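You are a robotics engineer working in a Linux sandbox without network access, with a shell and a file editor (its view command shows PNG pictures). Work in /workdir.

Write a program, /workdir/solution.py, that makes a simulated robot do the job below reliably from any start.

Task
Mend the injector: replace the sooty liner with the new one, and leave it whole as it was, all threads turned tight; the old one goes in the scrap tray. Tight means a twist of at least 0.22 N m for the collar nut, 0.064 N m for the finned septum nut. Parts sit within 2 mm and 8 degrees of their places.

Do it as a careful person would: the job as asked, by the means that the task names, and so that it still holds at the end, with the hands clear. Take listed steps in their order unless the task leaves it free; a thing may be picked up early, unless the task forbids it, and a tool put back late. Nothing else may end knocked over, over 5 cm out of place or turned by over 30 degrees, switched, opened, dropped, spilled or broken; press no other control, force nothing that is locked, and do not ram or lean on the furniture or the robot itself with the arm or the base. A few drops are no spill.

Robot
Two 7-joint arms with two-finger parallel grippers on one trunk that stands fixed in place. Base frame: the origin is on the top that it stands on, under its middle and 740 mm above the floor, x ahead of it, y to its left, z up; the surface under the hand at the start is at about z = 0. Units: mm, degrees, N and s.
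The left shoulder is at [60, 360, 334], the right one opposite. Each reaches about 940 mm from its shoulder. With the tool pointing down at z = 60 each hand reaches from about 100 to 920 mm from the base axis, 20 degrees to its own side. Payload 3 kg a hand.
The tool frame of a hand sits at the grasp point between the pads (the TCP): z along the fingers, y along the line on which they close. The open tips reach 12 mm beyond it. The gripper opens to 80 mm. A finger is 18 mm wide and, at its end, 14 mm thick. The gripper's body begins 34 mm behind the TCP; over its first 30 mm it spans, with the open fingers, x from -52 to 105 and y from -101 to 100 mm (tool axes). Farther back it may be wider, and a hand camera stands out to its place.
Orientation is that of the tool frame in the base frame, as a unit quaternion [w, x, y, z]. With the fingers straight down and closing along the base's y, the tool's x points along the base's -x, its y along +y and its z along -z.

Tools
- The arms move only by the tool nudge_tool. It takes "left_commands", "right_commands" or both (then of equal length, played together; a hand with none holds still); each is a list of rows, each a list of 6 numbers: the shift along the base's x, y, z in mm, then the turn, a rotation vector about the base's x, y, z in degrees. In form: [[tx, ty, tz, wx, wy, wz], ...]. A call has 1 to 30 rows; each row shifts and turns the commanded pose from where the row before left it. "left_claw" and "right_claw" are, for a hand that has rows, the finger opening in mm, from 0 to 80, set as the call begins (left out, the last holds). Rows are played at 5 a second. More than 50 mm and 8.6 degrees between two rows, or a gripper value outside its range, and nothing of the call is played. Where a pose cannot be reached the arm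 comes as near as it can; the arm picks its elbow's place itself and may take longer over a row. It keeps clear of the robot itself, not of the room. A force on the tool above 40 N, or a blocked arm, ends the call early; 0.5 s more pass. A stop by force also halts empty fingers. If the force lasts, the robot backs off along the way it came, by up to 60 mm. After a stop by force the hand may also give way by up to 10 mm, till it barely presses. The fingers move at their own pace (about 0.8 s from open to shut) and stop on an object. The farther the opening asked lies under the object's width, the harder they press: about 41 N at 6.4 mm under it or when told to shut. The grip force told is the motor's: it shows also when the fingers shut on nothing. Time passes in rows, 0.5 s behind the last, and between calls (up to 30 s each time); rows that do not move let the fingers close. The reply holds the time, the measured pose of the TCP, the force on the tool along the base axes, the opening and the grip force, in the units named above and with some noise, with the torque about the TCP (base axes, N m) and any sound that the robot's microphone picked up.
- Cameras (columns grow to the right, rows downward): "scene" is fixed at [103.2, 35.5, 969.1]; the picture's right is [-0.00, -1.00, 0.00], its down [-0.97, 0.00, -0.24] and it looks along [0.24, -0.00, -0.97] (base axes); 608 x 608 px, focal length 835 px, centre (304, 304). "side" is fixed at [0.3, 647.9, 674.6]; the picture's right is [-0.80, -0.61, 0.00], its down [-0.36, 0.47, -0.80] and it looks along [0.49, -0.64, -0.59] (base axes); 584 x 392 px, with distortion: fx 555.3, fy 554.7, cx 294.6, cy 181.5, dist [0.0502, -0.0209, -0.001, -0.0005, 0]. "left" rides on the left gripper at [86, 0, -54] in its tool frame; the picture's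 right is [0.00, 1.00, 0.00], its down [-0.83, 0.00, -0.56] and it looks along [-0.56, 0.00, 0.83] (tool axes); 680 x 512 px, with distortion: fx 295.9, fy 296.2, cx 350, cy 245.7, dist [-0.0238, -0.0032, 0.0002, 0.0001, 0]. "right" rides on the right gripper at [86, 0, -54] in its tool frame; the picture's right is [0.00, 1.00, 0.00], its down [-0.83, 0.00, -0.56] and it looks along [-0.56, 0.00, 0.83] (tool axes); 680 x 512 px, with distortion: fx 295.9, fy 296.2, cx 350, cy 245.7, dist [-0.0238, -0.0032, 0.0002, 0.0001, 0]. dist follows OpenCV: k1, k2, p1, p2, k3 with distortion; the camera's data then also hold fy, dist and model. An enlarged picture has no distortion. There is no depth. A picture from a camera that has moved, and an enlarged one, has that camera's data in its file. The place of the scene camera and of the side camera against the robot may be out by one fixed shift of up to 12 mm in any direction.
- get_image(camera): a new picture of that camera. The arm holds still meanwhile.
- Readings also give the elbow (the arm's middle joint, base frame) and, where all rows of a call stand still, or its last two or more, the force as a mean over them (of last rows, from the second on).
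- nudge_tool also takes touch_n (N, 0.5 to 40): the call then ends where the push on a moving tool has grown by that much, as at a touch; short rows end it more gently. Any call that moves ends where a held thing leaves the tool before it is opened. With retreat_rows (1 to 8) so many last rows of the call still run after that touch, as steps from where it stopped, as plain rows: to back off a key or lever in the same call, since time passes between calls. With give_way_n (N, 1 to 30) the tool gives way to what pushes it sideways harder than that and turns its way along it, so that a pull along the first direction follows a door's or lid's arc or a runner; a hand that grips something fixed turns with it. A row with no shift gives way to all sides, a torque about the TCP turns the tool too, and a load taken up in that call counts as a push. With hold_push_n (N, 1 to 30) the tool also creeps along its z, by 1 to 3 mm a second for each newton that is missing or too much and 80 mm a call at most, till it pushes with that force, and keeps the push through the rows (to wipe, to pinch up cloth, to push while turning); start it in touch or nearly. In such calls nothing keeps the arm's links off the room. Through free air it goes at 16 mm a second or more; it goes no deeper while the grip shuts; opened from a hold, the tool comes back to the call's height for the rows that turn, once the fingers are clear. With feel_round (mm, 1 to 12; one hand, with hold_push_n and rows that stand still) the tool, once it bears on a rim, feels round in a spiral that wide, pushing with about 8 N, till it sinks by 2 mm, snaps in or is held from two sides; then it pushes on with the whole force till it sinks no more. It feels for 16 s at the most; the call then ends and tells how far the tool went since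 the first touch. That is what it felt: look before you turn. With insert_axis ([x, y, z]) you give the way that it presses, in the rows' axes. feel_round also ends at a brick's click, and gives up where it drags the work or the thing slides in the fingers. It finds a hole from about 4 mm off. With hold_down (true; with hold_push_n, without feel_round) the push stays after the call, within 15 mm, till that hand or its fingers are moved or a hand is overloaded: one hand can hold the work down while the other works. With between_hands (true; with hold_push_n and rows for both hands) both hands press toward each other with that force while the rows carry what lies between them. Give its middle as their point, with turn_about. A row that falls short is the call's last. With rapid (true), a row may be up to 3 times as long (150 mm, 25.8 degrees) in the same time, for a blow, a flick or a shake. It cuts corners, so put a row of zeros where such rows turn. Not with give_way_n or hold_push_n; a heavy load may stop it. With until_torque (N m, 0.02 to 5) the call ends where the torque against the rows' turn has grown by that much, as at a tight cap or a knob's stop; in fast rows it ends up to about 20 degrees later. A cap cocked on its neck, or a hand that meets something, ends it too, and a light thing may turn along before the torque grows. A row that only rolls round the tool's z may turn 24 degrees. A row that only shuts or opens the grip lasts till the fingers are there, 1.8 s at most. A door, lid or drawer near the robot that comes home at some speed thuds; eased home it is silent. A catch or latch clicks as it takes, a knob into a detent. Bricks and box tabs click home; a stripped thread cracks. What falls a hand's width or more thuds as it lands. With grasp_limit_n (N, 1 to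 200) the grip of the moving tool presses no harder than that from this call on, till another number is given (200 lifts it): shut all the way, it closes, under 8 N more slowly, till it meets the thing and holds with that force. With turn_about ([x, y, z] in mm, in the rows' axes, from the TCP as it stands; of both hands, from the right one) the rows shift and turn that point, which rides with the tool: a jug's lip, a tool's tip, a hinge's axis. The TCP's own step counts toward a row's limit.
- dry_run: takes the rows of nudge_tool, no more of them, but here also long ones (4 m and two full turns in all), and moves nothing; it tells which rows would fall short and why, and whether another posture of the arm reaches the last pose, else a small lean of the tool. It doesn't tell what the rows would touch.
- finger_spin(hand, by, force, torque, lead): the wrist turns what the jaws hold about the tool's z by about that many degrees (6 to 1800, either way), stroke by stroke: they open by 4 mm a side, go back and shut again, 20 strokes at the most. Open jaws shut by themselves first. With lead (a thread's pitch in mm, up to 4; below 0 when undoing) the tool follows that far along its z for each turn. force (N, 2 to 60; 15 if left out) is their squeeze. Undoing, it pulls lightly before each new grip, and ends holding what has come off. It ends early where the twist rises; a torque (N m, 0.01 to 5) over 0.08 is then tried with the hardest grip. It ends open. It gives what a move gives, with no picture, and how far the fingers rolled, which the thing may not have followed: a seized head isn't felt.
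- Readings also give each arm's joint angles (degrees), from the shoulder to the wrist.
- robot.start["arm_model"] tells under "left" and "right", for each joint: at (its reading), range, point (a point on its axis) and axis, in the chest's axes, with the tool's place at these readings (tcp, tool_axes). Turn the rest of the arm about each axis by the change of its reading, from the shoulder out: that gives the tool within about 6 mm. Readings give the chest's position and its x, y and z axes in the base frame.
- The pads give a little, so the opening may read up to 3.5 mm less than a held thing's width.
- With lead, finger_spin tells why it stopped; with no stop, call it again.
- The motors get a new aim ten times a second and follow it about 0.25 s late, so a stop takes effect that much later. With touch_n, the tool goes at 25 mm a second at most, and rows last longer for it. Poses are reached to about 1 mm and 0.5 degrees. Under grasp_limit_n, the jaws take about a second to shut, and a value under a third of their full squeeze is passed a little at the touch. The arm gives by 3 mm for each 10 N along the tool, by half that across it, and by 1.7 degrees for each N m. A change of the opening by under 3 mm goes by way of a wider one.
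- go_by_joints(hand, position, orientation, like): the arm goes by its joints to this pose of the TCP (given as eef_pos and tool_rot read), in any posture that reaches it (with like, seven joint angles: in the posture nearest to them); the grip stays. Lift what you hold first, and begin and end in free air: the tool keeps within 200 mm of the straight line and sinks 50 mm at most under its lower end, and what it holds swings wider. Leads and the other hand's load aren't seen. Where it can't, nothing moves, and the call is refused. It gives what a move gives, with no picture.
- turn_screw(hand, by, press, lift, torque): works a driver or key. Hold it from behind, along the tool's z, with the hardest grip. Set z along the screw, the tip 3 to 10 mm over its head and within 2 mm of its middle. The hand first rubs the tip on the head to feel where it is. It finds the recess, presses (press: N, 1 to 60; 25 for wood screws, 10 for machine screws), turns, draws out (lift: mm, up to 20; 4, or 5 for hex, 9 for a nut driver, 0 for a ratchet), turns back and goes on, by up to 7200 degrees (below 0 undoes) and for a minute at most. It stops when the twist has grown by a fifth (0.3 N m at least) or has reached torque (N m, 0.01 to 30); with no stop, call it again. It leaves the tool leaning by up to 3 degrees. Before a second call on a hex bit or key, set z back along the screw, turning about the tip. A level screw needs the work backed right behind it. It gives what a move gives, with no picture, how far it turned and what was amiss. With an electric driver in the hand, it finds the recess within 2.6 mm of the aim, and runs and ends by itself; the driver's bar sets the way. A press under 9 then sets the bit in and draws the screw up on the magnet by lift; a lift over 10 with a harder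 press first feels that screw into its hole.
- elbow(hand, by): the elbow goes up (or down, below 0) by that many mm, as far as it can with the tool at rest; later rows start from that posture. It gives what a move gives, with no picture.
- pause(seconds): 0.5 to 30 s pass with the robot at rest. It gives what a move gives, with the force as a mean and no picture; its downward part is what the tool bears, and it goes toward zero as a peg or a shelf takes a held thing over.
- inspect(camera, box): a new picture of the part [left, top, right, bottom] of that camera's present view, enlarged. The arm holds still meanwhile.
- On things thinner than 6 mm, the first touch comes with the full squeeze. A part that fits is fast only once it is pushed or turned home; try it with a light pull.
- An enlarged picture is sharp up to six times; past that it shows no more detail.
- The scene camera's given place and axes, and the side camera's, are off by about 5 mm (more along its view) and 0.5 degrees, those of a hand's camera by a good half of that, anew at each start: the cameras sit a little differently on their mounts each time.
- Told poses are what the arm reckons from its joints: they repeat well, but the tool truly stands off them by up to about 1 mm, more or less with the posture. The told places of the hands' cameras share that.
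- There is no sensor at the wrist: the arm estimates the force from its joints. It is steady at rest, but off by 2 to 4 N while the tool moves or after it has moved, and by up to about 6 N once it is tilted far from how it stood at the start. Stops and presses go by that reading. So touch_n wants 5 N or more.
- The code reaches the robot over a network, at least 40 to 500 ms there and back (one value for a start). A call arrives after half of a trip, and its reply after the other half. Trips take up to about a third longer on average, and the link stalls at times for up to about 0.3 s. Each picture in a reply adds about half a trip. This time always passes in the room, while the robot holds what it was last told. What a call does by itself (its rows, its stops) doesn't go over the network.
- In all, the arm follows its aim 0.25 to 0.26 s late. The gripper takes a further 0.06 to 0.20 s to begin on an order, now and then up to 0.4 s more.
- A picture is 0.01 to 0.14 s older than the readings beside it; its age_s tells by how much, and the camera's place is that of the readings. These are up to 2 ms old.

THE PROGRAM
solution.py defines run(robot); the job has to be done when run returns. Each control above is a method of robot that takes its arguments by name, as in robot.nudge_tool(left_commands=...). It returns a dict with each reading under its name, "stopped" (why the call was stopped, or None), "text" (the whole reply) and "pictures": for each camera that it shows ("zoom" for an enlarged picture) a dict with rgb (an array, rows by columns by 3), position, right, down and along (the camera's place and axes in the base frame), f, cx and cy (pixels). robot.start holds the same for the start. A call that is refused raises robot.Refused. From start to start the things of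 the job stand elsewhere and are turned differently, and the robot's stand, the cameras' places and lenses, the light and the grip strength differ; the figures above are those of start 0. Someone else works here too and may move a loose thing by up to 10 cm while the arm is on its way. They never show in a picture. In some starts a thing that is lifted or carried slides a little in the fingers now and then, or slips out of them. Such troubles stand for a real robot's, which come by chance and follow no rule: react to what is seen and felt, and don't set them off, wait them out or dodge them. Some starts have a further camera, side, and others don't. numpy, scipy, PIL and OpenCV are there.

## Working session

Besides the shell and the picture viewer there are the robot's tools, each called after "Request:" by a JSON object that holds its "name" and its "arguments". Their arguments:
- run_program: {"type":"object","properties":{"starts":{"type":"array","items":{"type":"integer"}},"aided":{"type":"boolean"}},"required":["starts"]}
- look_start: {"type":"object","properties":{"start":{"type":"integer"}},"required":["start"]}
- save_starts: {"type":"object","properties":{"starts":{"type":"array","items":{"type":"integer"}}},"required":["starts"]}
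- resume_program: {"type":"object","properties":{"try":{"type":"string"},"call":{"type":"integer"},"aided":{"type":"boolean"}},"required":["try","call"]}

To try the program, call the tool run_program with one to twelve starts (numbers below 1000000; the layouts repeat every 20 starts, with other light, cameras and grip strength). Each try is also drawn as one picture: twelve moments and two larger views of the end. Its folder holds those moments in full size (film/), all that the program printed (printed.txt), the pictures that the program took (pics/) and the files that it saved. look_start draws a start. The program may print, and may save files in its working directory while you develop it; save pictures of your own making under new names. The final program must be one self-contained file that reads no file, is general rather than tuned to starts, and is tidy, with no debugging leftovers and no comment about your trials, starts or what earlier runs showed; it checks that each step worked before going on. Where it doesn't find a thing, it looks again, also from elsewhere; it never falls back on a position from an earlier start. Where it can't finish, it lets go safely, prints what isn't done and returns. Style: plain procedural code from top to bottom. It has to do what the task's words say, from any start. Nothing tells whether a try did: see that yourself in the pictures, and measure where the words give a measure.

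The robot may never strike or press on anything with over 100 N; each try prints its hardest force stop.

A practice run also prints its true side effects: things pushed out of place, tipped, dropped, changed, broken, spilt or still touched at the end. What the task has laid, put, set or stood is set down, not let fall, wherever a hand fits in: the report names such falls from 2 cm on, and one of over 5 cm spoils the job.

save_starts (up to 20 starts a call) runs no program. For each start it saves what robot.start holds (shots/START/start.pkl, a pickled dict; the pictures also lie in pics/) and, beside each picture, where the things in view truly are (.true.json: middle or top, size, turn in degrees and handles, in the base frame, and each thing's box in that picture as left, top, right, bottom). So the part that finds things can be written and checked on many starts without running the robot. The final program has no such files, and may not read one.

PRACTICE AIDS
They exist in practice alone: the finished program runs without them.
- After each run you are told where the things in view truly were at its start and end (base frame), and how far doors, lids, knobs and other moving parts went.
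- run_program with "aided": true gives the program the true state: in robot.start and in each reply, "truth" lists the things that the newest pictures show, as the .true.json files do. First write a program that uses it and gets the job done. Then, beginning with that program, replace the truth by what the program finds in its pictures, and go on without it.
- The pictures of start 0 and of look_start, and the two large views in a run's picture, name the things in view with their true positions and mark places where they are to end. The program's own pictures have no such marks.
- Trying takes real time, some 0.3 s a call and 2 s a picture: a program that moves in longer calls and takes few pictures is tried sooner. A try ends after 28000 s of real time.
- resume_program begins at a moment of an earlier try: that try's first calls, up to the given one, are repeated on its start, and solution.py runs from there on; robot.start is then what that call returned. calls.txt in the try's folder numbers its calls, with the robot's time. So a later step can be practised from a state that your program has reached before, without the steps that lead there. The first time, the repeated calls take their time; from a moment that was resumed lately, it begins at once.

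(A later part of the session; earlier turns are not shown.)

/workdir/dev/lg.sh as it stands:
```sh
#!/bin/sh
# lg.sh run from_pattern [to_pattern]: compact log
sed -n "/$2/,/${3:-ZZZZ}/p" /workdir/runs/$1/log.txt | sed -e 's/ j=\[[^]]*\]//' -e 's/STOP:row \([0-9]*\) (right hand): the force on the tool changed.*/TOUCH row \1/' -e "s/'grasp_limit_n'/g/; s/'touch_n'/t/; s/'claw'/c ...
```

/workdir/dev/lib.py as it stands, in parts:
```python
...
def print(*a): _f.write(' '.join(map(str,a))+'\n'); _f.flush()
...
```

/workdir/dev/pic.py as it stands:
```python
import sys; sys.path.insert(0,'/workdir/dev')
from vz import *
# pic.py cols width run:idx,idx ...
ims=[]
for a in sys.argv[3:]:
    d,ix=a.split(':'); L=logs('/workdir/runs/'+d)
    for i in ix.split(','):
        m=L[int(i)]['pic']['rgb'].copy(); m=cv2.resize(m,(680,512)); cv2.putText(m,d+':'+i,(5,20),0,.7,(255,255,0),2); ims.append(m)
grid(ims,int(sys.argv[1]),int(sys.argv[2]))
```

```bash
cd /workdir && W=200 dev/lg.sh 020_start216 '> fit_new_liner' '> fit_head' | grep -v " dry right hand would"; grep -c "dry right" runs/020_start216/log.txt;  W=200 dev/lg.sh 020_start216 '> put_guard_on'
```

```text
> fit_new_liner
 > fetch_new_liner
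  #127 t=174.8 [37.6,242.8,0.0,-8.8]{c: 26} -> p=[163.6,134.8,182.8] y=82.1 F=[0.0,-1.2,-1.8] Tz=-0.19 o=26.0 g=0.2  
  #128 t=175.6 [0.1,0.5,-26.8,0.2]{c: 26} -> p=[163.6,135.7,156.0] y=82.1 F=[0.3,-2.2,0.1] Tz=-0.17 o=26.0 g=0.1  
  > choose_approach [139.35,230.25] 131.50
   #147 dry every row is in reach
  < choose_approach = (82.34,-22)
  #148 t=178.7 [-24.3,94.5,-24.5,0.2] -> p=[139.6,229.9,131.5] y=82.4 F=[0.0,-0.8,-0.9] Tz=-0.23 o=26.0 g=0.1  
  #149 pic0 right [0,0,680,512]
  < find_plate view stand [139.35,230.25] 150 = ([140.35,224.25],76.00)
  #150 pic1 right [224,157,465,338]
  < find_patch view arr [140.35,224.25] 79.50 20 (6,80) = [147.08,219.0]
  < find_band view [140.35,224.25] 86.50 20 = [147.6,221.42]
  > take [147.6,221.42] 85.50 82.34 6.30 16
   #151 t=180.2 [8.0,-8.5,0.0,0.1]{c: 26.3} -> p=[147.3,221.6,131.6] y=82.4 F=[-1.2,-0.7,-1.7] Tz=-0.29 o=26.0 g=0.1  
   #152 t=182.6 [0.3,-0.2,-40.1,0.1]{t: 6} -> p=[147.3,222.0,91.1] y=82.6 F=[-1.3,-0.1,1.2] Tz=-0.21 o=26.0 g=0.1  
   #153 t=183.4 [0.3,-0.6,-3.6,-0.4]{t: 6} -> p=[148.4,221.2,87.8] y=82.4 F=[0.1,0.0,0.2] Tz=-0.22 o=26.0 g=0.1  
   #154 t=184.2 [-0.8,0.2,-2.3,0.1]{t: 6} -> p=[146.4,221.5,84.9] y=82.4 F=[-0.9,-0.3,0.6] Tz=-0.22 o=26.0 g=0.0  
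   #155 t=186.8 [0.0,0.0,0.0,0.0]{g: 16,c: 0} -> p=[147.3,220.9,85.7] y=82.1 F=[-2.3,-0.6,0.5] Tz=-0.23 o=5.7 g=16.8  
  < take = True
  #156 t=188.2 [0.0,0.0,50.8,0.0] -> p=[146.8,221.2,135.4] y=82.1 F=[0.8,0.2,-0.8] Tz=-0.17 o=5.7 g=17.2  
  #157 t=189.8 [17.0,-74.5,53.6,-7.7] -> p=[164.1,146.6,189.1] y=74.8 F=[-2.8,-0.4,-0.6] Tz=-0.3 o=5.7 g=16.9  
 < fetch_new_liner = True
 > put_liner_in
  #158 t=191.6 [23.9,-45.7,-0.1,-0.2] -> p=[188.0,102.0,189.7] y=74.4 F=[-1.3,-2.7,0.2] Tz=-0.15 o=5.7 g=17.0  
  #159 pic2 right [0,0,680,512]
  < find_plate view injector [180.0,72.0] 150 = ([182.0,74.0],85.00)
  > liner_in_hand
   #160 pic3 right [181,151,514,402]
   < hanging_tip view = None
  #161 t=193.9 [18.8,-11.1,-0.7,-40.2] -> p=[206.8,90.4,188.4] y=34.3 F=[-2.2,-0.4,-0.6] Tz=-0.28 o=5.7 g=17.0  
  > liner_in_hand
   #162 pic4 right [181,152,514,402]
   < hanging_tip view = None
  #163 t=196.8 [-37.1,10.9,0.6,79.9] -> p=[170.3,102.3,189.4] y=113.9 F=[-1.0,-1.5,0.4] Tz=-0.18 o=5.7 g=17.5  
  > liner_in_hand
   #164 pic5 right [181,151,515,402]
   < hanging_tip view = None
  #165 t=200.6 [41.6,-31.3,-0.4,-119.7] -> p=[211.7,70.3,189.4] y=-5.3 F=[-0.3,-0.7,-1.4] Tz=-0.18 o=5.8 g=17.4  
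  > liner_in_hand
   #166 pic6 right [182,151,515,402]
   < hanging_tip view = None
  #167 t=205.5 [-56.7,16.7,-0.4,159.7] -> p=[156.0,86.7,189.3] y=153.8 F=[0.8,-1.0,-1.3] Tz=-0.25 o=5.8 g=17.4  
  > liner_in_hand
   #168 pic7 right [181,151,514,402]
   < hanging_tip view = (0.10,74.55)
  < liner_in_hand = [-2.69,0.1,76.88]
  #169 pic8 right [255,32,439,170]
  < find_opening view bore [182.0,74.0] 84 15 = [180.97,69.0]
  #170 t=206.7 [27.4,-18.8,0.0,0.4] -> p=[183.1,67.2,189.8] y=154.5 F=[-1.4,1.0,-2.2] Tz=-0.1 o=5.8 g=16.7  
  > enter [183.44,67.92] 154.30 160.88 8
   #171 t=209.1 [0.3,0.7,-21.9,-0.1]{t: 6} -> p=[183.1,67.7,167.5] y=154.4 F=[-0.8,-1.6,-0.7] Tz=-0.22 o=5.8 g=17.9  
   #172 t=209.9 [0.3,0.2,-3.6,-0.2]{t: 6} -> p=[183.4,67.6,164.0] y=154.4 F=[-1.0,-1.6,-1.0] Tz=-0.16 o=5.8 g=17.3  
   #173 t=211.0 [0.0,0.3,-11.1,-0.2]{t: 6} -> p=[183.4,68.0,161.3] y=154.4 F=[-1.7,-0.5,0.0] Tz=-0.25 o=5.8 g=17.3 TOUCH row 3
   #174 t=211.8 [0.0,0.0,4.0,0.0] -> p=[183.4,67.7,165.6] y=154.4 F=[-2.3,0.0,-1.6] Tz=-0.29 o=5.8 g=17.5  
   #175 t=212.6 [-1.0,0.7,-1.0,-0.2]{t: 6} -> p=[182.5,68.5,164.7] y=154.2 F=[-2.2,-0.5,-0.7] Tz=-0.27 o=5.8 g=17.4  
   #176 t=213.8 [-0.1,-0.1,-11.8,0.2]{t: 6} -> p=[183.0,68.8,161.6] y=154.2 F=[-1.2,-1.5,-1.4] Tz=-0.2 o=5.8 g=17.7 TOUCH row 3
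   #177 t=214.7 [0.0,0.0,4.0,0.0] -> p=[182.6,68.4,165.5] y=154.2 F=[-2.2,-1.4,-2.3] Tz=-0.27 o=5.8 g=17.2  
   #178 t=215.5 [1.8,-1.0,-1.0,0.2]{t: 6} -> p=[184.6,67.9,164.7] y=154.4 F=[-1.0,-1.8,-1.4] Tz=-0.23 o=5.8 g=17.5  
   #179 t=216.6 [-0.2,-0.5,-11.8,-0.2]{t: 6} -> p=[184.7,67.2,161.6] y=154.5 F=[-0.2,-1.0,-1.2] Tz=-0.19 o=5.8 g=18.0 TOUCH row 3
   #180 t=217.4 [0.0,0.0,4.0,0.0] -> p=[184.9,67.4,165.5] y=154.6 F=[-0.5,-0.1,-2.8] Tz=-0.12 o=5.8 g=18.0  
   #181 t=218.3 [-1.9,-0.5,-1.0,-0.3]{t: 6} -> p=[182.5,67.0,164.0] y=154.0 F=[-0.6,-1.2,-1.9] Tz=-0.16 o=5.8 g=18.1  
   #182 t=219.4 [0.5,-0.1,-11.1,0.3]{t: 6} -> p=[182.8,67.2,161.7] y=154.0 F=[-0.8,-1.2,0.4] Tz=-0.14 o=5.8 g=16.9 TOUCH row 3
   #183 t=220.5 [0.0,0.0,4.0,0.0] -> p=[182.9,67.1,165.3] y=154.3 F=[-1.7,-0.4,-0.6] Tz=-0.24 o=5.8 g=17.2  
   #184 t=221.3 [1.0,1.8,-1.0,-0.1]{t: 6} -> p=[183.9,68.8,164.4] y=154.3 F=[-0.9,-0.3,-0.2] Tz=-0.21 o=5.8 g=18.0  
   #185 t=222.4 [0.0,0.1,-11.5,-0.0]{t: 6} -> p=[184.0,69.0,161.4] y=154.3 F=[-0.6,-0.3,-0.4] Tz=-0.13 o=5.8 g=17.6 TOUCH row 3
   #186 t=223.2 [0.0,0.0,4.0,0.0] -> p=[183.7,68.8,165.0] y=154.3 F=[-1.3,-1.6,-2.7] Tz=-0.17 o=5.8 g=17.2  
   #187 t=224.1 [-1.3,-1.2,-1.0,-0.0]{t: 6} -> p=[182.4,67.1,164.0] y=154.3 F=[-0.9,-0.2,-1.5] Tz=-0.16 o=5.8 g=17.7  
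   #188 t=225.3 [-0.0,0.5,-11.1,-0.0]{t: 6} -> p=[182.7,67.7,161.5] y=154.3 F=[-1.6,-1.8,-0.3] Tz=-0.24 o=5.8 g=17.8 TOUCH row 3
   #189 t=226.1 [0.0,0.0,4.0,0.0] -> p=[182.5,67.7,165.6] y=154.3 F=[-1.0,-1.1,-1.0] Tz=-0.2 o=5.8 g=17.7  
   #190 t=227.0 [2.0,0.6,-1.0,-0.0]{t: 6} -> p=[184.3,67.9,164.4] y=154.0 F=[-1.3,-2.5,-0.5] Tz=-0.3 o=5.8 g=17.4  
   #191 t=228.2 [0.2,0.4,-11.5,0.4]{t: 6} -> p=[184.9,68.5,161.4] y=154.2 F=[-0.5,-0.5,0.3] Tz=-0.14 o=5.9 g=17.4 TOUCH row 3
   #192 t=229.0 [0.0,0.0,4.0,0.0] -> p=[184.6,68.3,164.9] y=154.2 F=[-2.0,-1.0,-0.9] Tz=-0.19 o=5.9 g=17.4  
   #193 t=229.8 [-0.8,-1.4,-1.0,0.1]{t: 6} -> p=[183.8,67.1,164.7] y=154.7 F=[-0.7,-1.4,-1.2] Tz=-0.2 o=5.9 g=18.1  
   #194 t=231.2 [0.0,-0.2,-11.8,-0.4]{t: 6} -> p=[183.6,66.8,161.6] y=154.3 F=[0.7,0.1,-1.3] Tz=-0.1 o=5.9 g=17.4 TOUCH row 3
   #195 t=232.0 [0.0,0.0,4.0,0.0] -> p=[183.5,66.5,165.4] y=154.3 F=[-1.4,-0.8,-2.1] Tz=-0.14 o=5.9 g=18.3  
   #196 t=232.8 [-0.4,2.5,-1.0,-0.0]{t: 6} -> p=[183.4,69.2,164.4] y=154.3 F=[0.1,-1.3,-1.5] Tz=-0.17 o=5.9 g=17.5  
   #197 t=233.9 [-0.3,-0.2,-11.5,-0.0]{t: 6} -> p=[183.4,69.1,161.5] y=154.3 F=[0.2,-2.3,0.7] Tz=-0.16 o=5.9 g=17.5 TOUCH row 3
   #198 t=234.7 [0.0,0.0,4.0,0.0] -> p=[183.2,68.9,165.6] y=154.3 F=[-0.5,-2.1,0.1] Tz=-0.21 o=5.9 g=17.7  
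   #199 t=235.5 [-1.7,-0.0,-1.0,-0.0]{t: 6} -> p=[181.8,68.7,164.6] y=154.3 F=[0.3,-1.7,-1.0] Tz=-0.09 o=5.9 g=17.6  
   #200 t=236.7 [-0.3,0.2,-11.7,-0.0]{t: 6} -> p=[181.4,69.5,153.0] y=154.3 F=[-1.3,-0.3,0.0] Tz=-0.14 o=5.9 g=18.0  
  < enter = True
  #201 t=239.9 [-0.4,-0.5,-58.1,-0.0]{t: 7} -> p=[181.3,69.1,99.4] y=153.8 F=[-1.4,-1.7,-0.9] Tz=-0.2 o=5.8 g=18.1 TOUCH row 12
 #202 t=241.1 [0.0,0.0,0.0,0.0]{c: 24} -> p=[181.3,69.1,99.4] y=153.9 F=[-1.1,-1.7,-1.0] Tz=-0.24 o=23.8 g=0.0  
 #203 t=242.1 [0.0,0.0,66.6,0.0] -> p=[181.1,69.1,166.0] y=153.8 F=[-1.4,-0.2,-1.9] Tz=-0.24 o=23.8 g=0.0  
 #204 t=245.0 [9.0,33.8,0.0,-78.6] -> p=[190.3,103.5,166.2] y=74.3 F=[-4.2,-0.9,-0.9] Tz=-0.11 o=23.8 g=0.0  
 #205 pic9 right [0,0,680,512]
 < find_plate view injector [182.0,74.0] 150 = ([181.0,72.0],85.00)
 #206 pic10 right [258,125,439,261]
 < find_patch view arr [181.0,72.0] 93 8 (6,80) = [179.22,67.05]
 < find_band view [181.0,72.0] 100 8 = [179.77,69.46]
> fit_head
18
 > put_guard_on
  #285 t=391.9 [-46.9,-97.0,-0.6,1.8] -> p=[192.6,111.9,215.8] y=74.2 F=[0.7,-0.7,-1.5] Tz=-0.16 o=50.4 g=22.5  
  #286 pic19 right [0,0,680,512]
  < find_plate view injector [180.0,69.0] 150 = ([180.0,71.0],84.00)
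  #287 pic20 right [266,93,435,220]
  < find_opening view nut [180.0,71.0] 131 15 = [179.12,69.12]
  #288 t=393.5 [-13.5,-42.8,0.0,0.2] -> p=[178.7,69.9,216.2] y=74.6 F=[0.4,1.5,0.1] Tz=-0.15 o=50.4 g=22.9  
  > enter [179.12,69.12] 74.35 195 10
   #289 t=394.7 [0.4,-0.8,-14.2,-0.3]{t: 6} -> p=[179.4,68.5,202.2] y=74.1 F=[0.1,-2.3,-1.1] Tz=-0.1 o=50.4 g=22.4  
   #290 t=395.5 [-0.3,0.6,-4.2,0.3]{t: 6} -> p=[178.8,69.1,198.1] y=74.6 F=[1.4,-1.3,-0.5] Tz=-0.18 o=50.4 g=22.8  
   #291 t=396.7 [0.3,0.0,-13.1,-0.3]{t: 6} -> p=[179.4,69.9,185.2] y=74.2 F=[-1.1,-0.3,-0.2] Tz=-0.17 o=50.4 g=23.1  
  < enter = True
  #292 t=401.8 [0.0,0.0,-87.2,0.0]{t: 14} -> p=[180.0,68.5,104.0] y=74.2 F=[-0.8,-1.2,-0.3] Tz=-0.08 o=50.4 g=22.8 TOUCH row 22
 #293 t=403.0 [0.0,0.0,0.0,0.0]{c: 80} -> p=[179.1,69.2,103.7] y=74.2 F=[-1.9,0.7,-1.8] Tz=-0.12 o=80.0 g=0.2  
 #294 t=404.2 [0.0,0.0,87.3,0.0] -> p=[179.1,68.8,190.9] y=74.2 F=[-0.4,-1.2,-1.4] Tz=-0.19 o=80.0 g=0.2  
 #295 t=405.0 [8.9,31.1,0.1,0.3] -> p=[188.4,100.6,191.2] y=74.6 F=[-1.5,-0.3,0.1] Tz=-0.23 o=80.0 g=0.0  
 #296 pic21 right [0,0,680,512]
 < find_plate view injector [180.0,71.0] 150 = ([180.0,69.0],85.00)
 #297 pic22 right [254,128,443,270]
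 < find_opening view nut [180.0,69.0] 131 15 = [179.12,69.23]
 #298 pic23 right [0,0,680,512]
 < guard_shows view [179.12,69.23] = True
 #299 t=406.9 [-9.3,-31.4,-38.2,-0.1]{c: 38} -> p=[179.0,69.2,152.6] y=74.5 F=[-0.8,-0.3,-0.7] Tz=0.03 o=48.3 g=0.1  
 #300 t=408.5 [0.1,0.0,-23.6,0.0]{t: 6} -> p=[178.6,69.0,128.9] y=74.5 F=[0.4,-0.3,0.4] Tz=-0.13 o=38.4 g=0.2  
 #301 t=410.6 [0.0,0.0,-10.9,0.0]{t: 16} -> p=[178.7,69.5,126.2] y=74.5 F=[-0.4,-1.7,1.3] Tz=-0.07 o=38.4 g=0.1 TOUCH row 7
#302 t=412.4 [0.0,0.0,133.8,0.0] -> p=[178.8,69.1,259.7] y=74.3 F=[0.8,-1.8,-0.2] Tz=-0.23 o=38.4 g=0.1  
```

View /workdir/runs/020_start216/film.png

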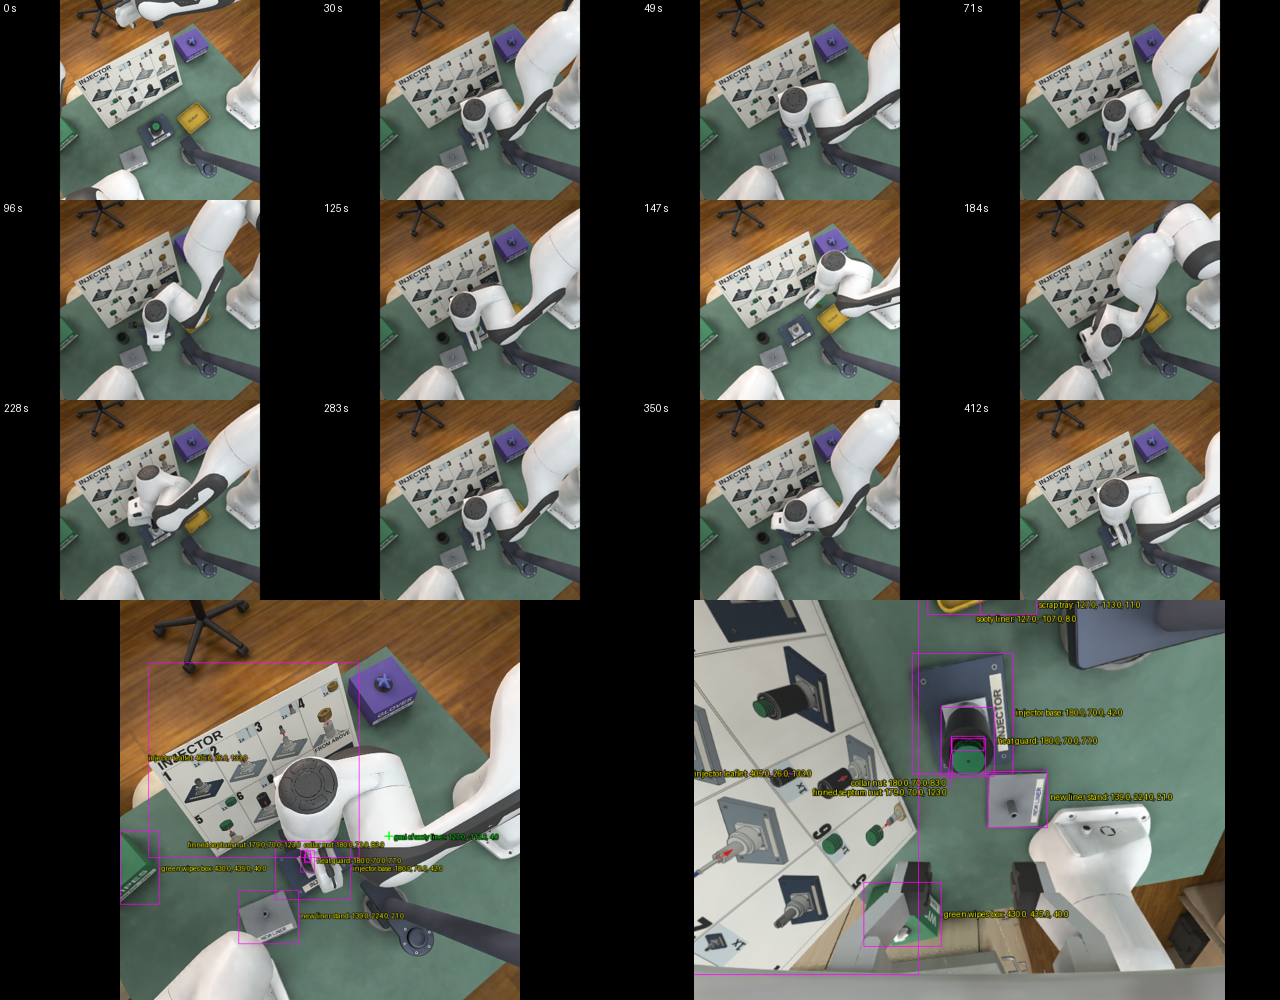

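```bash
cd /workdir && W=170 dev/lg.sh 019_start216 '> take_guard_off' '> take_head_off'; W=170 dev/lg.sh 020_start216 '> fit_guard' '> put_guard_on'; python3 dev/pic.py 3 600 020_start216:3,4,5,6,7,8; python3 - <<'E'
import pickle
for d in ('019_start216','020_start216'):
  for e in pickle.load(open(f'/workdir/runs/{d}/log.pkl','rb')):
    T={t['name']:t for t in e['truth']}
    print(e['n'],[(n,T[n].get('centre'),T[n].get('yaw')) for n in ('heat guard','liner') if n in T],e['reading']['right_eef_pos'])
E
```

```text
> take_guard_off
 #22 t=22.6 [0.0,0.0,31.7,0.0] -> p=[180.2,76.1,190.7] y=74.4 F=[-2.5,-2.2,-1.1] Tz=-0.12 o=80.0 g=0.1  
 #23 t=23.5 [7.7,30.8,0.3,0.3] -> p=[187.9,106.6,190.8] y=74.4 F=[-0.7,-2.6,-2.6] Tz=-0.26 o=80.0 g=0.0  
 #24 pic9 right [0,0,680,512]
 < find_plate view injector [180.0,78.0] 150 = ([180.0,69.0],84.00)
 #25 pic10 right [245,114,438,260]
 < find_opening view nut [180.0,69.0] 131 15 = [180.23,69.73]
 #26 pic11 right [0,0,680,512]
 < guard_shows view [180.23,69.73] = True
 > choose_spot guard
  #27 dry every row is in reach
 < choose_spot = ([240.0,210.0],72.47)
 > take [180.23,69.73] 104 74.37 50 25
  #28 t=25.5 [-7.7,-36.9,0.0,-0.0]{c: 70} -> p=[180.2,69.9,191.1] y=74.3 F=[-0.7,-0.1,-1.3] Tz=-0.21 o=70.0 g=0.1  
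  #29 t=29.5 [0.0,-0.2,-81.1,0.1]{t: 6} -> p=[180.5,70.5,109.4] y=74.3 F=[-0.8,-1.1,-0.4] Tz=-0.19 o=70.0 g=0.1  
  #30 t=30.3 [-0.3,-0.8,-3.4,0.1]{t: 6} -> p=[179.8,69.4,106.2] y=74.7 F=[0.1,-2.5,-0.9] Tz=-0.15 o=70.0 g=0.1  
  #31 t=31.1 [0.4,0.3,-2.2,-0.4]{t: 6} -> p=[180.0,69.7,104.1] y=74.2 F=[1.0,-1.8,-1.4] Tz=-0.15 o=70.0 g=0.2  
  #32 t=32.7 [0.0,0.0,0.0,0.0]{g: 25,c: 0} -> p=[180.9,70.1,103.7] y=74.2 F=[-0.2,-1.3,-1.3] Tz=-0.06 o=50.7 g=23.2  ['heard: pop']
 < take = True
 #33 t=34.9 [0.0,0.0,103.3,0.0] -> p=[180.2,69.8,196.6] y=74.2 F=[-1.7,-1.6,0.0] Tz=-0.12 o=3.0 g=0.0 STOP:row 7 (right hand): the held thing left the tool; the commanded
 #34 t=36.5 [0.0,0.0,0.0,0.0]{c: 80} -> p=[180.7,70.0,196.6] y=74.1 F=[-1.1,-1.5,-0.7] Tz=-0.1 o=80.0 g=0.0  
 #35 t=37.3 [7.4,27.9,-5.6,0.3] -> p=[188.5,98.4,191.3] y=74.5 F=[0.5,-1.7,-0.5] Tz=-0.22 o=80.0 g=0.1  
 #36 pic12 right [0,0,680,512]
 < find_plate view injector [180.0,69.0] 150 = ([180.0,69.0],84.00)
 #37 pic13 right [255,133,442,273]
 < find_opening view nut [180.0,69.0] 131 15 = [180.32,69.54]
 #38 pic14 right [0,0,680,512]
 < guard_shows view [180.32,69.54] = True
 > choose_spot guard
  #39 dry every row is in reach
 < choose_spot = ([240.0,210.0],72.47)
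 > take [180.32,69.54] 104 74.35 50 25
  #40 t=39.6 [-8.2,-28.9,0.0,-0.1]{c: 70} -> p=[180.2,69.1,190.7] y=74.3 F=[0.5,0.6,-0.6] Tz=-0.19 o=70.2 g=0.1  
  #41 t=43.6 [0.1,0.4,-80.7,0.0]{t: 6} -> p=[179.8,69.1,111.3] y=74.3 F=[-0.9,-2.0,1.8] Tz=-0.22 o=70.2 g=0.0  
  #42 t=44.6 [0.5,0.4,-5.3,0.0]{t: 6} -> p=[180.5,69.4,106.5] y=74.3 F=[0.0,-0.8,0.2] Tz=0.01 o=70.2 g=0.0  
  #43 t=45.5 [-0.2,0.1,-2.5,0.0]{t: 6} -> p=[180.7,69.6,103.6] y=74.3 F=[1.0,-1.1,-1.8] Tz=-0.12 o=70.2 g=0.0  
  #44 t=47.0 [0.0,0.0,0.0,0.0]{g: 25,c: 0} -> p=[180.6,69.7,103.5] y=74.3 F=[1.1,-0.6,-0.6] Tz=-0.08 o=50.4 g=22.7  
 < take = True
 #45 t=49.1 [0.0,0.0,103.5,0.0] -> p=[180.2,70.0,207.8] y=74.3 F=[-1.2,-0.4,-0.5] Tz=-0.22 o=50.4 g=23.2  
 > park guard [240.0,210.0] 72.47
  #46 t=50.7 [59.8,140.0,0.0,-1.8] -> p=[239.9,210.0,206.9] y=72.9 F=[-0.4,-3.2,-1.7] Tz=-0.09 o=50.4 g=22.6  
  #47 t=52.5 [0.1,0.0,-107.9,-0.4] -> p=[240.3,209.6,98.8] y=72.4 F=[1.8,0.7,0.1] Tz=-0.12 o=50.4 g=22.9  
  #48 t=55.1 [-0.3,0.4,-40.8,0.0]{t: 6} -> p=[240.2,210.0,62.0] y=72.2 F=[0.0,-1.5,0.1] Tz=-0.07 o=50.4 g=22.6 TOUCH row 9
  #49 t=56.3 [0.0,0.0,0.0,0.0]{c: 75} -> p=[240.2,210.0,61.9] y=72.2 F=[-0.2,-1.3,-0.5] Tz=-0.06 o=75.4 g=0.2  
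  #50 t=57.5 [0.0,0.0,72.1,0.0] -> p=[240.4,208.8,134.2] y=72.2 F=[0.4,-1.2,-1.4] Tz=-0.2 o=75.4 g=0.1  
 < park = True
> take_head_off
> fit_guard
 > fetch guard 216
  #275 t=378.3 [66.8,160.4,8.8,-1.9]{c: 80} -> p=[247.4,229.4,164.5] y=72.5 F=[0.5,-1.7,-3.2] Tz=-0.19 o=79.7 g=0.0  
  #276 pic17 right [0,0,680,512]
  < find_opening view guard [240.2,210.0] 74 130 = [239.5,209.5]
  #277 t=379.4 [-1.9,-0.8,-25.5,-0.0] -> p=[244.2,229.1,139.5] y=72.6 F=[-0.3,-2.1,0.4] Tz=-0.18 o=79.7 g=0.1  
  #278 pic18 right [201,109,489,327]
  < find_opening view guard [239.5,209.5] 74 15 = [239.64,209.39]
  > take [239.64,209.39] 64 72.47 50 25
   #279 t=380.9 [-4.6,-19.7,0.0,-0.1]{c: 70} -> p=[240.2,208.8,139.5] y=72.5 F=[2.3,0.1,-1.9] Tz=-0.05 o=75.2 g=0.0  
   #280 t=384.3 [-0.6,0.6,-69.5,-0.0]{t: 6} -> p=[240.3,209.9,68.8] y=72.6 F=[-0.2,-1.5,-1.8] Tz=-0.1 o=70.3 g=0.1  
   #281 t=385.1 [-0.7,-0.5,-2.8,-0.1]{t: 6} -> p=[239.7,208.8,66.7] y=72.2 F=[0.0,-0.1,-1.8] Tz=0.02 o=70.3 g=0.0  
   #282 t=386.0 [-0.1,0.6,-2.7,0.3]{t: 6} -> p=[239.2,209.3,63.9] y=72.6 F=[-0.5,-0.8,-0.9] Tz=-0.12 o=70.3 g=0.1  
   #283 t=387.6 [0.0,0.0,0.0,0.0]{g: 25,c: 0} -> p=[239.0,209.4,63.6] y=72.6 F=[-1.0,-1.2,-1.2] Tz=-0.1 o=50.4 g=23.0  
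  < take = True
  #284 t=390.4 [0.0,0.0,152.4,0.0] -> p=[239.0,209.3,216.6] y=72.6 F=[0.2,-2.0,-1.3] Tz=-0.13 o=50.4 g=23.1  
 < fetch = True
 > put_guard_on
1 [('heat guard', [181.0, 70.0, 77.0], -95.0), ('liner', [148.0, 222.0, 47.0], -103.0)] [501.1, -111.2, 344.8]
7 [('heat guard', [181.0, 70.0, 77.0], -95.0), ('liner', [148.0, 222.0, 47.0], -103.0)] [193.5, 121.0, 216.4]
8 [('heat guard', [181.0, 70.0, 77.0], -95.0), ('liner', [148.0, 222.0, 47.0], -103.0)] [193.5, 121.0, 216.4]
10 [('heat guard', [181.0, 70.0, 77.0], -95.0), ('liner', [148.0, 222.0, 47.0], -103.0)] [187.1, 99.8, 216.6]
12 [('heat guard', [181.0, 70.0, 77.0], -95.0), ('liner', [148.0, 222.0, 47.0], -103.0)] [187.1, 100.2, 216.0]
14 [('heat guard', [181.0, 70.0, 77.0], -95.0), ('liner', [148.0, 222.0, 47.0], -103.0)] [187.1, 99.6, 216.1]
16 [('heat guard', [181.0, 70.0, 77.0], -95.0), ('liner', [148.0, 222.0, 47.0], -103.0)] [180.0, 76.9, 158.8]
18 [('heat guard', [181.0, 70.0, 77.0], -95.0), ('liner', [148.0, 222.0, 47.0], -103.0)] [179.6, 76.4, 158.7]
20 [('heat guard', [181.0, 70.0, 77.0], -95.0), ('liner', [148.0, 222.0, 47.0], -103.0)] [180.0, 76.8, 159.2]
24 [('heat guard', [181.0, 70.0, 77.0], -95.0), ('liner', [148.0, 222.0, 47.0], -103.0)] [187.9, 106.6, 190.8]
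25 [('heat guard', [181.0, 70.0, 77.0], -95.0), ('liner', [148.0, 222.0, 47.0], -103.0)] [187.9, 106.6, 190.8]
26 [('heat guard', [181.0, 70.0, 77.0], -95.0), ('liner', [148.0, 222.0, 47.0], -103.0)] [187.9, 106.6, 190.8]
36 [('heat guard', [181.0, 69.0, 78.0], -99.0), ('liner', [148.0, 222.0, 47.0], -103.0)] [188.5, 98.4, 191.3]
37 [('heat guard', [181.0, 69.0, 78.0], -99.0), ('liner', [148.0, 222.0, 47.0], -103.0)] [188.5, 98.4, 191.3]
38 [('heat guard', [181.0, 69.0, 78.0], -99.0), ('liner', [148.0, 222.0, 47.0], -103.0)] [188.5, 98.4, 191.3]
53 [('heat guard', [240.0, 210.0, 37.0], -101.0), ('liner', [148.0, 222.0, 47.0], -103.0)] [187.5, 96.8, 190.5]
54 [('heat guard', [240.0, 210.0, 37.0], -101.0), ('liner', [148.0, 222.0, 47.0], -103.0)] [187.5, 96.8, 190.5]
92 [('heat guard', [240.0, 210.0, 37.0], -101.0), ('liner', [148.0, 222.0, 47.0], -103.0)] [190.0, 98.3, 191.1]
93 [('heat guard', [240.0, 210.0, 37.0], -101.0), ('liner', [148.0, 222.0, 47.0], -103.0)] [190.0, 98.3, 191.1]
109 [('heat guard', [240.0, 210.0, 37.0], -101.0), ('liner', [148.0, 222.0, 47.0], -103.0)] [188.7, 97.5, 165.1]
110 [('heat guard', [240.0, 210.0, 37.0], -101.0), ('liner', [148.0, 222.0, 47.0], -103.0)] [188.7, 97.5, 165.1]
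118 [('heat guard', [240.0, 210.0, 37.0], -101.0), ('liner', [148.0, 222.0, 47.0], -103.0)] [136.6, -65.7, 189.2]
126 [('heat guard', [240.0, 210.0, 37.0], -101.0), ('liner', [148.0, 222.0, 47.0], -103.0)] [125.8, -107.8, 182.5]
149 [('heat guard', [240.0, 210.0, 37.0], -101.0), ('liner', [148.0, 222.0, 47.0], -103.0)] [139.6, 229.9, 131.5]
150 [('heat guard', [240.0, 210.0, 37.0], -101.0), ('liner', [148.0, 222.0, 47.0], -103.0)] [139.6, 229.9, 131.5]
159 [('heat guard', [240.0, 210.0, 37.0], -101.0), ('liner', [188.0, 104.0, 151.0], -112.0)] [188.0, 102.0, 189.7]
160 [('heat guard', [240.0, 210.0, 37.0], -101.0), ('liner', [188.0, 103.0, 151.0], -112.0)] [188.0, 102.0, 189.7]
162 [('heat guard', [240.0, 210.0, 37.0], -101.0), ('liner', [207.0, 92.0, 150.0], -152.0)] [206.8, 90.4, 188.4]
164 [('heat guard', [240.0, 210.0, 37.0], -101.0), ('liner', [169.0, 104.0, 152.0], -72.0)] [170.3, 102.3, 189.4]
166 [('heat guard', [240.0, 210.0, 37.0], -101.0), ('liner', [212.0, 71.0, 151.0], 169.0)] [211.7, 70.3, 189.4]
168 [('heat guard', [240.0, 210.0, 37.0], -101.0), ('liner', [155.0, 87.0, 151.0], -32.0)] [156.0, 86.7, 189.3]
169 [('heat guard', [240.0, 210.0, 37.0], -101.0), ('liner', [155.0, 87.0, 151.0], -32.0)] [156.0, 86.7, 189.3]
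205 [('heat guard', [240.0, 210.0, 37.0], -101.0), ('liner', [180.0, 70.0, 61.0], -32.0)] [190.3, 103.5, 166.2]
206 [('heat guard', [240.0, 210.0, 37.0], -101.0), ('liner', [180.0, 70.0, 61.0], -32.0)] [190.3, 103.5, 166.2]
208 [('heat guard', [240.0, 210.0, 37.0], -101.0), ('liner', [180.0, 70.0, 61.0], -32.0)] [239.0, -97.7, 165.3]
210 [('heat guard', [240.0, 210.0, 37.0], -101.0), ('liner', [180.0, 70.0, 61.0], -32.0)] [239.0, -95.6, 115.7]
218 [('heat guard', [240.0, 210.0, 37.0], -101.0), ('liner', [180.0, 70.0, 61.0], -32.0)] [188.4, 101.0, 181.2]
219 [('heat guard', [240.0, 210.0, 37.0], -101.0), ('liner', [180.0, 70.0, 61.0], -32.0)] [188.4, 101.0, 181.2]
228 [('heat guard', [240.0, 210.0, 37.0], -101.0), ('liner', [180.0, 70.0, 61.0], -32.0)] [188.1, 101.3, 191.6]
229 [('heat guard', [240.0, 210.0, 37.0], -101.0), ('liner', [180.0, 70.0, 61.0], -32.0)] [188.1, 101.3, 191.6]
276 [('heat guard', [240.0, 210.0, 37.0], -101.0), ('liner', [180.0, 70.0, 61.0], -32.0)] [247.4, 229.4, 164.5]
278 [('heat guard', [240.0, 210.0, 37.0], -101.0), ('liner', [180.0, 70.0, 61.0], -32.0)] [244.2, 229.1, 139.5]
286 [('heat guard', [193.0, 113.0, 190.0], -100.0), ('liner', [180.0, 70.0, 61.0], -32.0)] [192.6, 111.9, 215.8]
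287 [('heat guard', [193.0, 113.0, 190.0], -100.0), ('liner', [180.0, 70.0, 61.0], -32.0)] [192.6, 111.9, 215.8]
296 [('heat guard', [180.0, 70.0, 77.0], -100.0), ('liner', [180.0, 70.0, 61.0], -32.0)] [188.4, 100.6, 191.2]
297 [('heat guard', [180.0, 70.0, 77.0], -100.0), ('liner', [180.0, 70.0, 61.0], -32.0)] [188.4, 100.6, 191.2]
298 [('heat guard', [180.0, 70.0, 77.0], -100.0), ('liner', [180.0, 70.0, 61.0], -32.0)] [188.4, 100.6, 191.2]
```

View /workdir/pics/a.png

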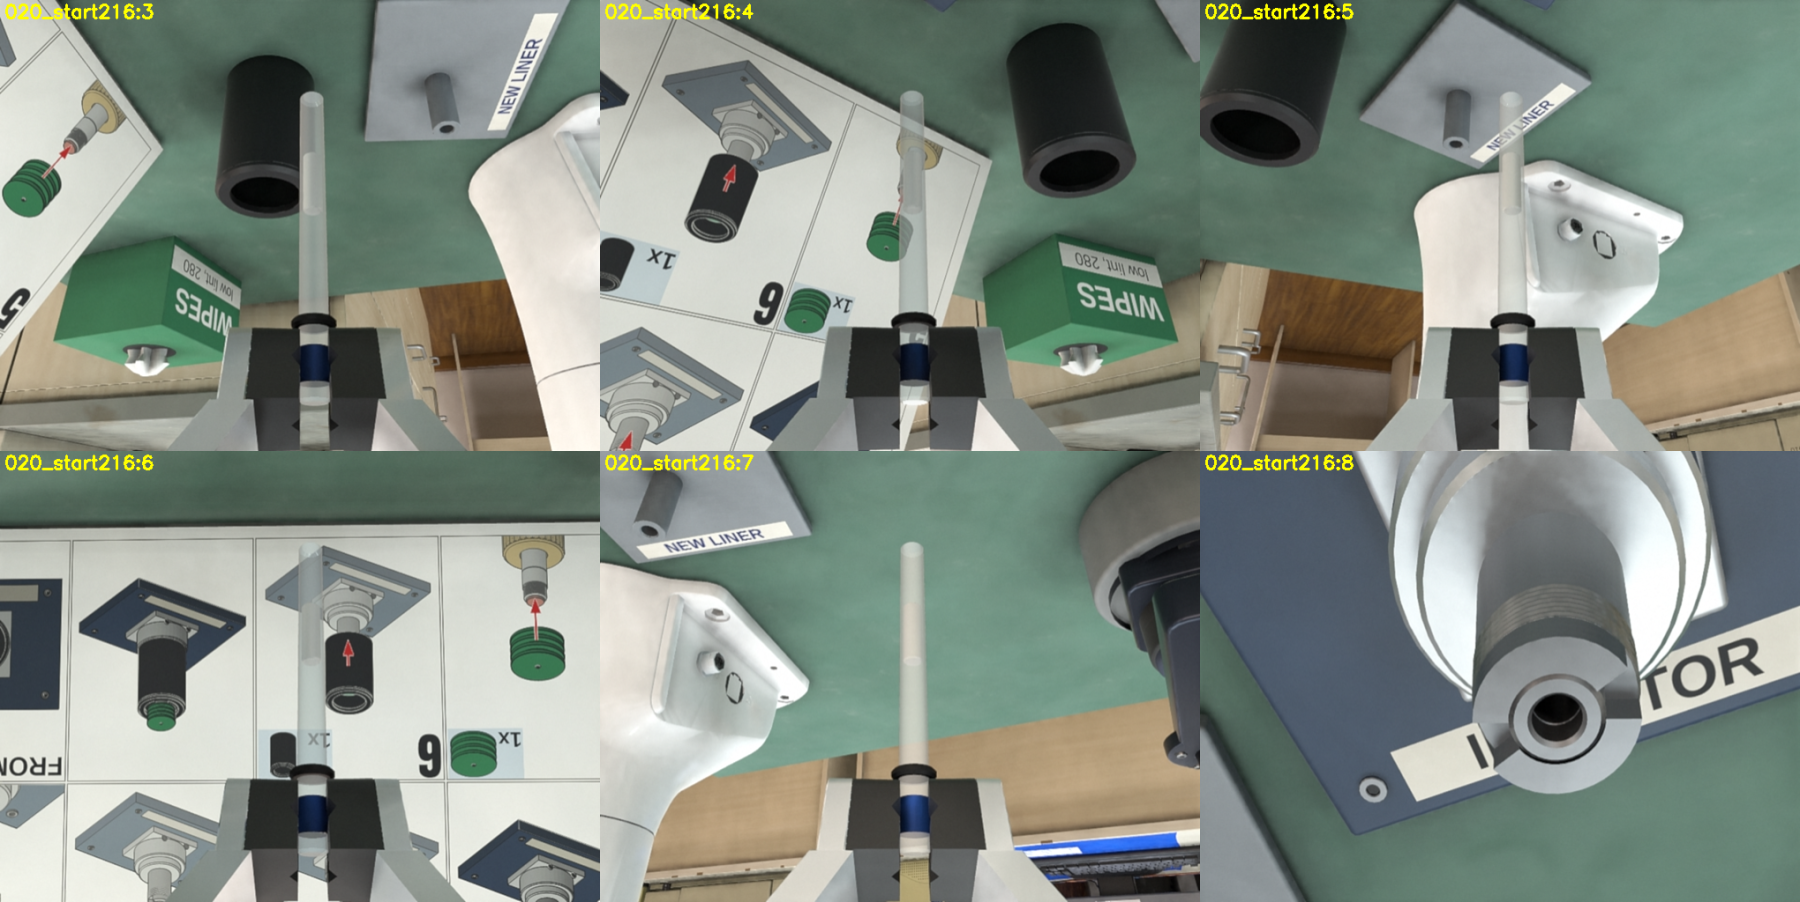

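```bash
cd /workdir && grep -H "left the tool" runs/01[3-9]*/log.txt | sed -e 's/ j=\[[^]]*\]//' | cut -c1-220; echo; grep -H "heard" runs/019*/log.txt | grep -o "^runs/[0-9_a-z]*\|heard: [a-z, ]*" | paste - - | sort | uniq -c; for d in runs/019_* runs/017_*; do echo $d $(grep -h "< liner_in_hand" $d/log.txt | cut -d= -f2) $(awk '/> enter/{n=0} /TOUCH/{n++} /< enter/{printf "%d ",n}' $d/log.txt); done; grep -h "left the tool" -B3 runs/012_*/printed.txt | cut -c1-250 | head -20
```

```text
runs/014_start1/log.txt:  #37 t=44.6 r [-9.1, -28.8, -0.2, 0.3] -> p=[387.9, 48.4, 216.6] y=74.7 F=[0.9, -0.4, 0.4] Tz=-0.03 o=0.0 g=0.0 STOP:row 1 (right hand): the held thing left the tool; the commanded pose is now th
runs/019_start216/log.txt: #33 t=34.9 r [0.0, 0.0, 103.3, 0.0] -> p=[180.2, 69.8, 196.6] y=74.2 F=[-1.7, -1.6, 0.0] Tz=-0.12 o=3.0 g=0.0 STOP:row 7 (right hand): the held thing left the tool; the commanded pose is now th

      1 runs/019_start201	heard: pop
      1 runs/019_start201	heard: snap
      1 runs/019_start204	heard: pop
      1 runs/019_start204	heard: snap
      1 runs/019_start206	heard: pop
      1 runs/019_start206	heard: snap
      1 runs/019_start210	heard: pop
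      1 runs/019_start210	heard: snap
      1 runs/019_start211	heard: pop
      1 runs/019_start211	heard: snap
      1 runs/019_start212	heard: pop
      1 runs/019_start212	heard: snap
      1 runs/019_start213	heard: pop
      1 runs/019_start213	heard: snap
      1 runs/019_start214	heard: pop
      1 runs/019_start214	heard: snap
      1 runs/019_start215	heard: pop
      1 runs/019_start215	heard: snap
      1 runs/019_start216	heard: pop
      1 runs/019_start217	heard: pop
      1 runs/019_start217	heard: snap
      1 runs/019_start218	heard: pop
      1 runs/019_start218	heard: snap
runs/019_start201 [-0.71, -0.65, 76.98] 0 0 0
runs/019_start204 [-0.24, -1.25, 75.65] 0 0 0
runs/019_start206 [0.08, 0.4, 77.28] 0 0 0
runs/019_start210 [0.12, -0.35, 76.92] 0 0 0
runs/019_start211 [0.72, 0.7, 77.52] 0 0 0
runs/019_start212 [-0.05, 1.0, 77.63] 0 0 0
runs/019_start213 [-0.21, 0.55, 77.57] 0 0 0
runs/019_start214 [-0.17, 0.4, 77.21] 0 0 0
runs/019_start215 [-0.17, 0.55, 77.51] 0 0 0
runs/019_start216
runs/019_start217 [-0.44, -0.05, 78.06] 0 0 0
runs/019_start218 [-0.15, -0.2, 76.74] 0 0 0
runs/017_start11
runs/017_start113
runs/017_start119 [-0.26, 0.7, 77.06] 0 0 0
runs/017_start12 [0.84, 0.4, 77.74] 0 0
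runs/017_start13 [0.25, 0.55, 77.49] 0 0
runs/017_start16
runs/017_start2 [0.46, 0.4, 77.16] 0 0 0
runs/017_start3 [-0.0, -0.2, 77.26] 0 0 0
runs/017_start4 [0.64, 0.55, 77.95] 0 0 0
runs/017_start6 [1.03, 0.4, 77.92] 0 0 0
runs/017_start7 [-0.22, -0.2, 77.6] 0 0 0
runs/017_start9 [-0.6, -0.35, 76.5] 0 0 0
```

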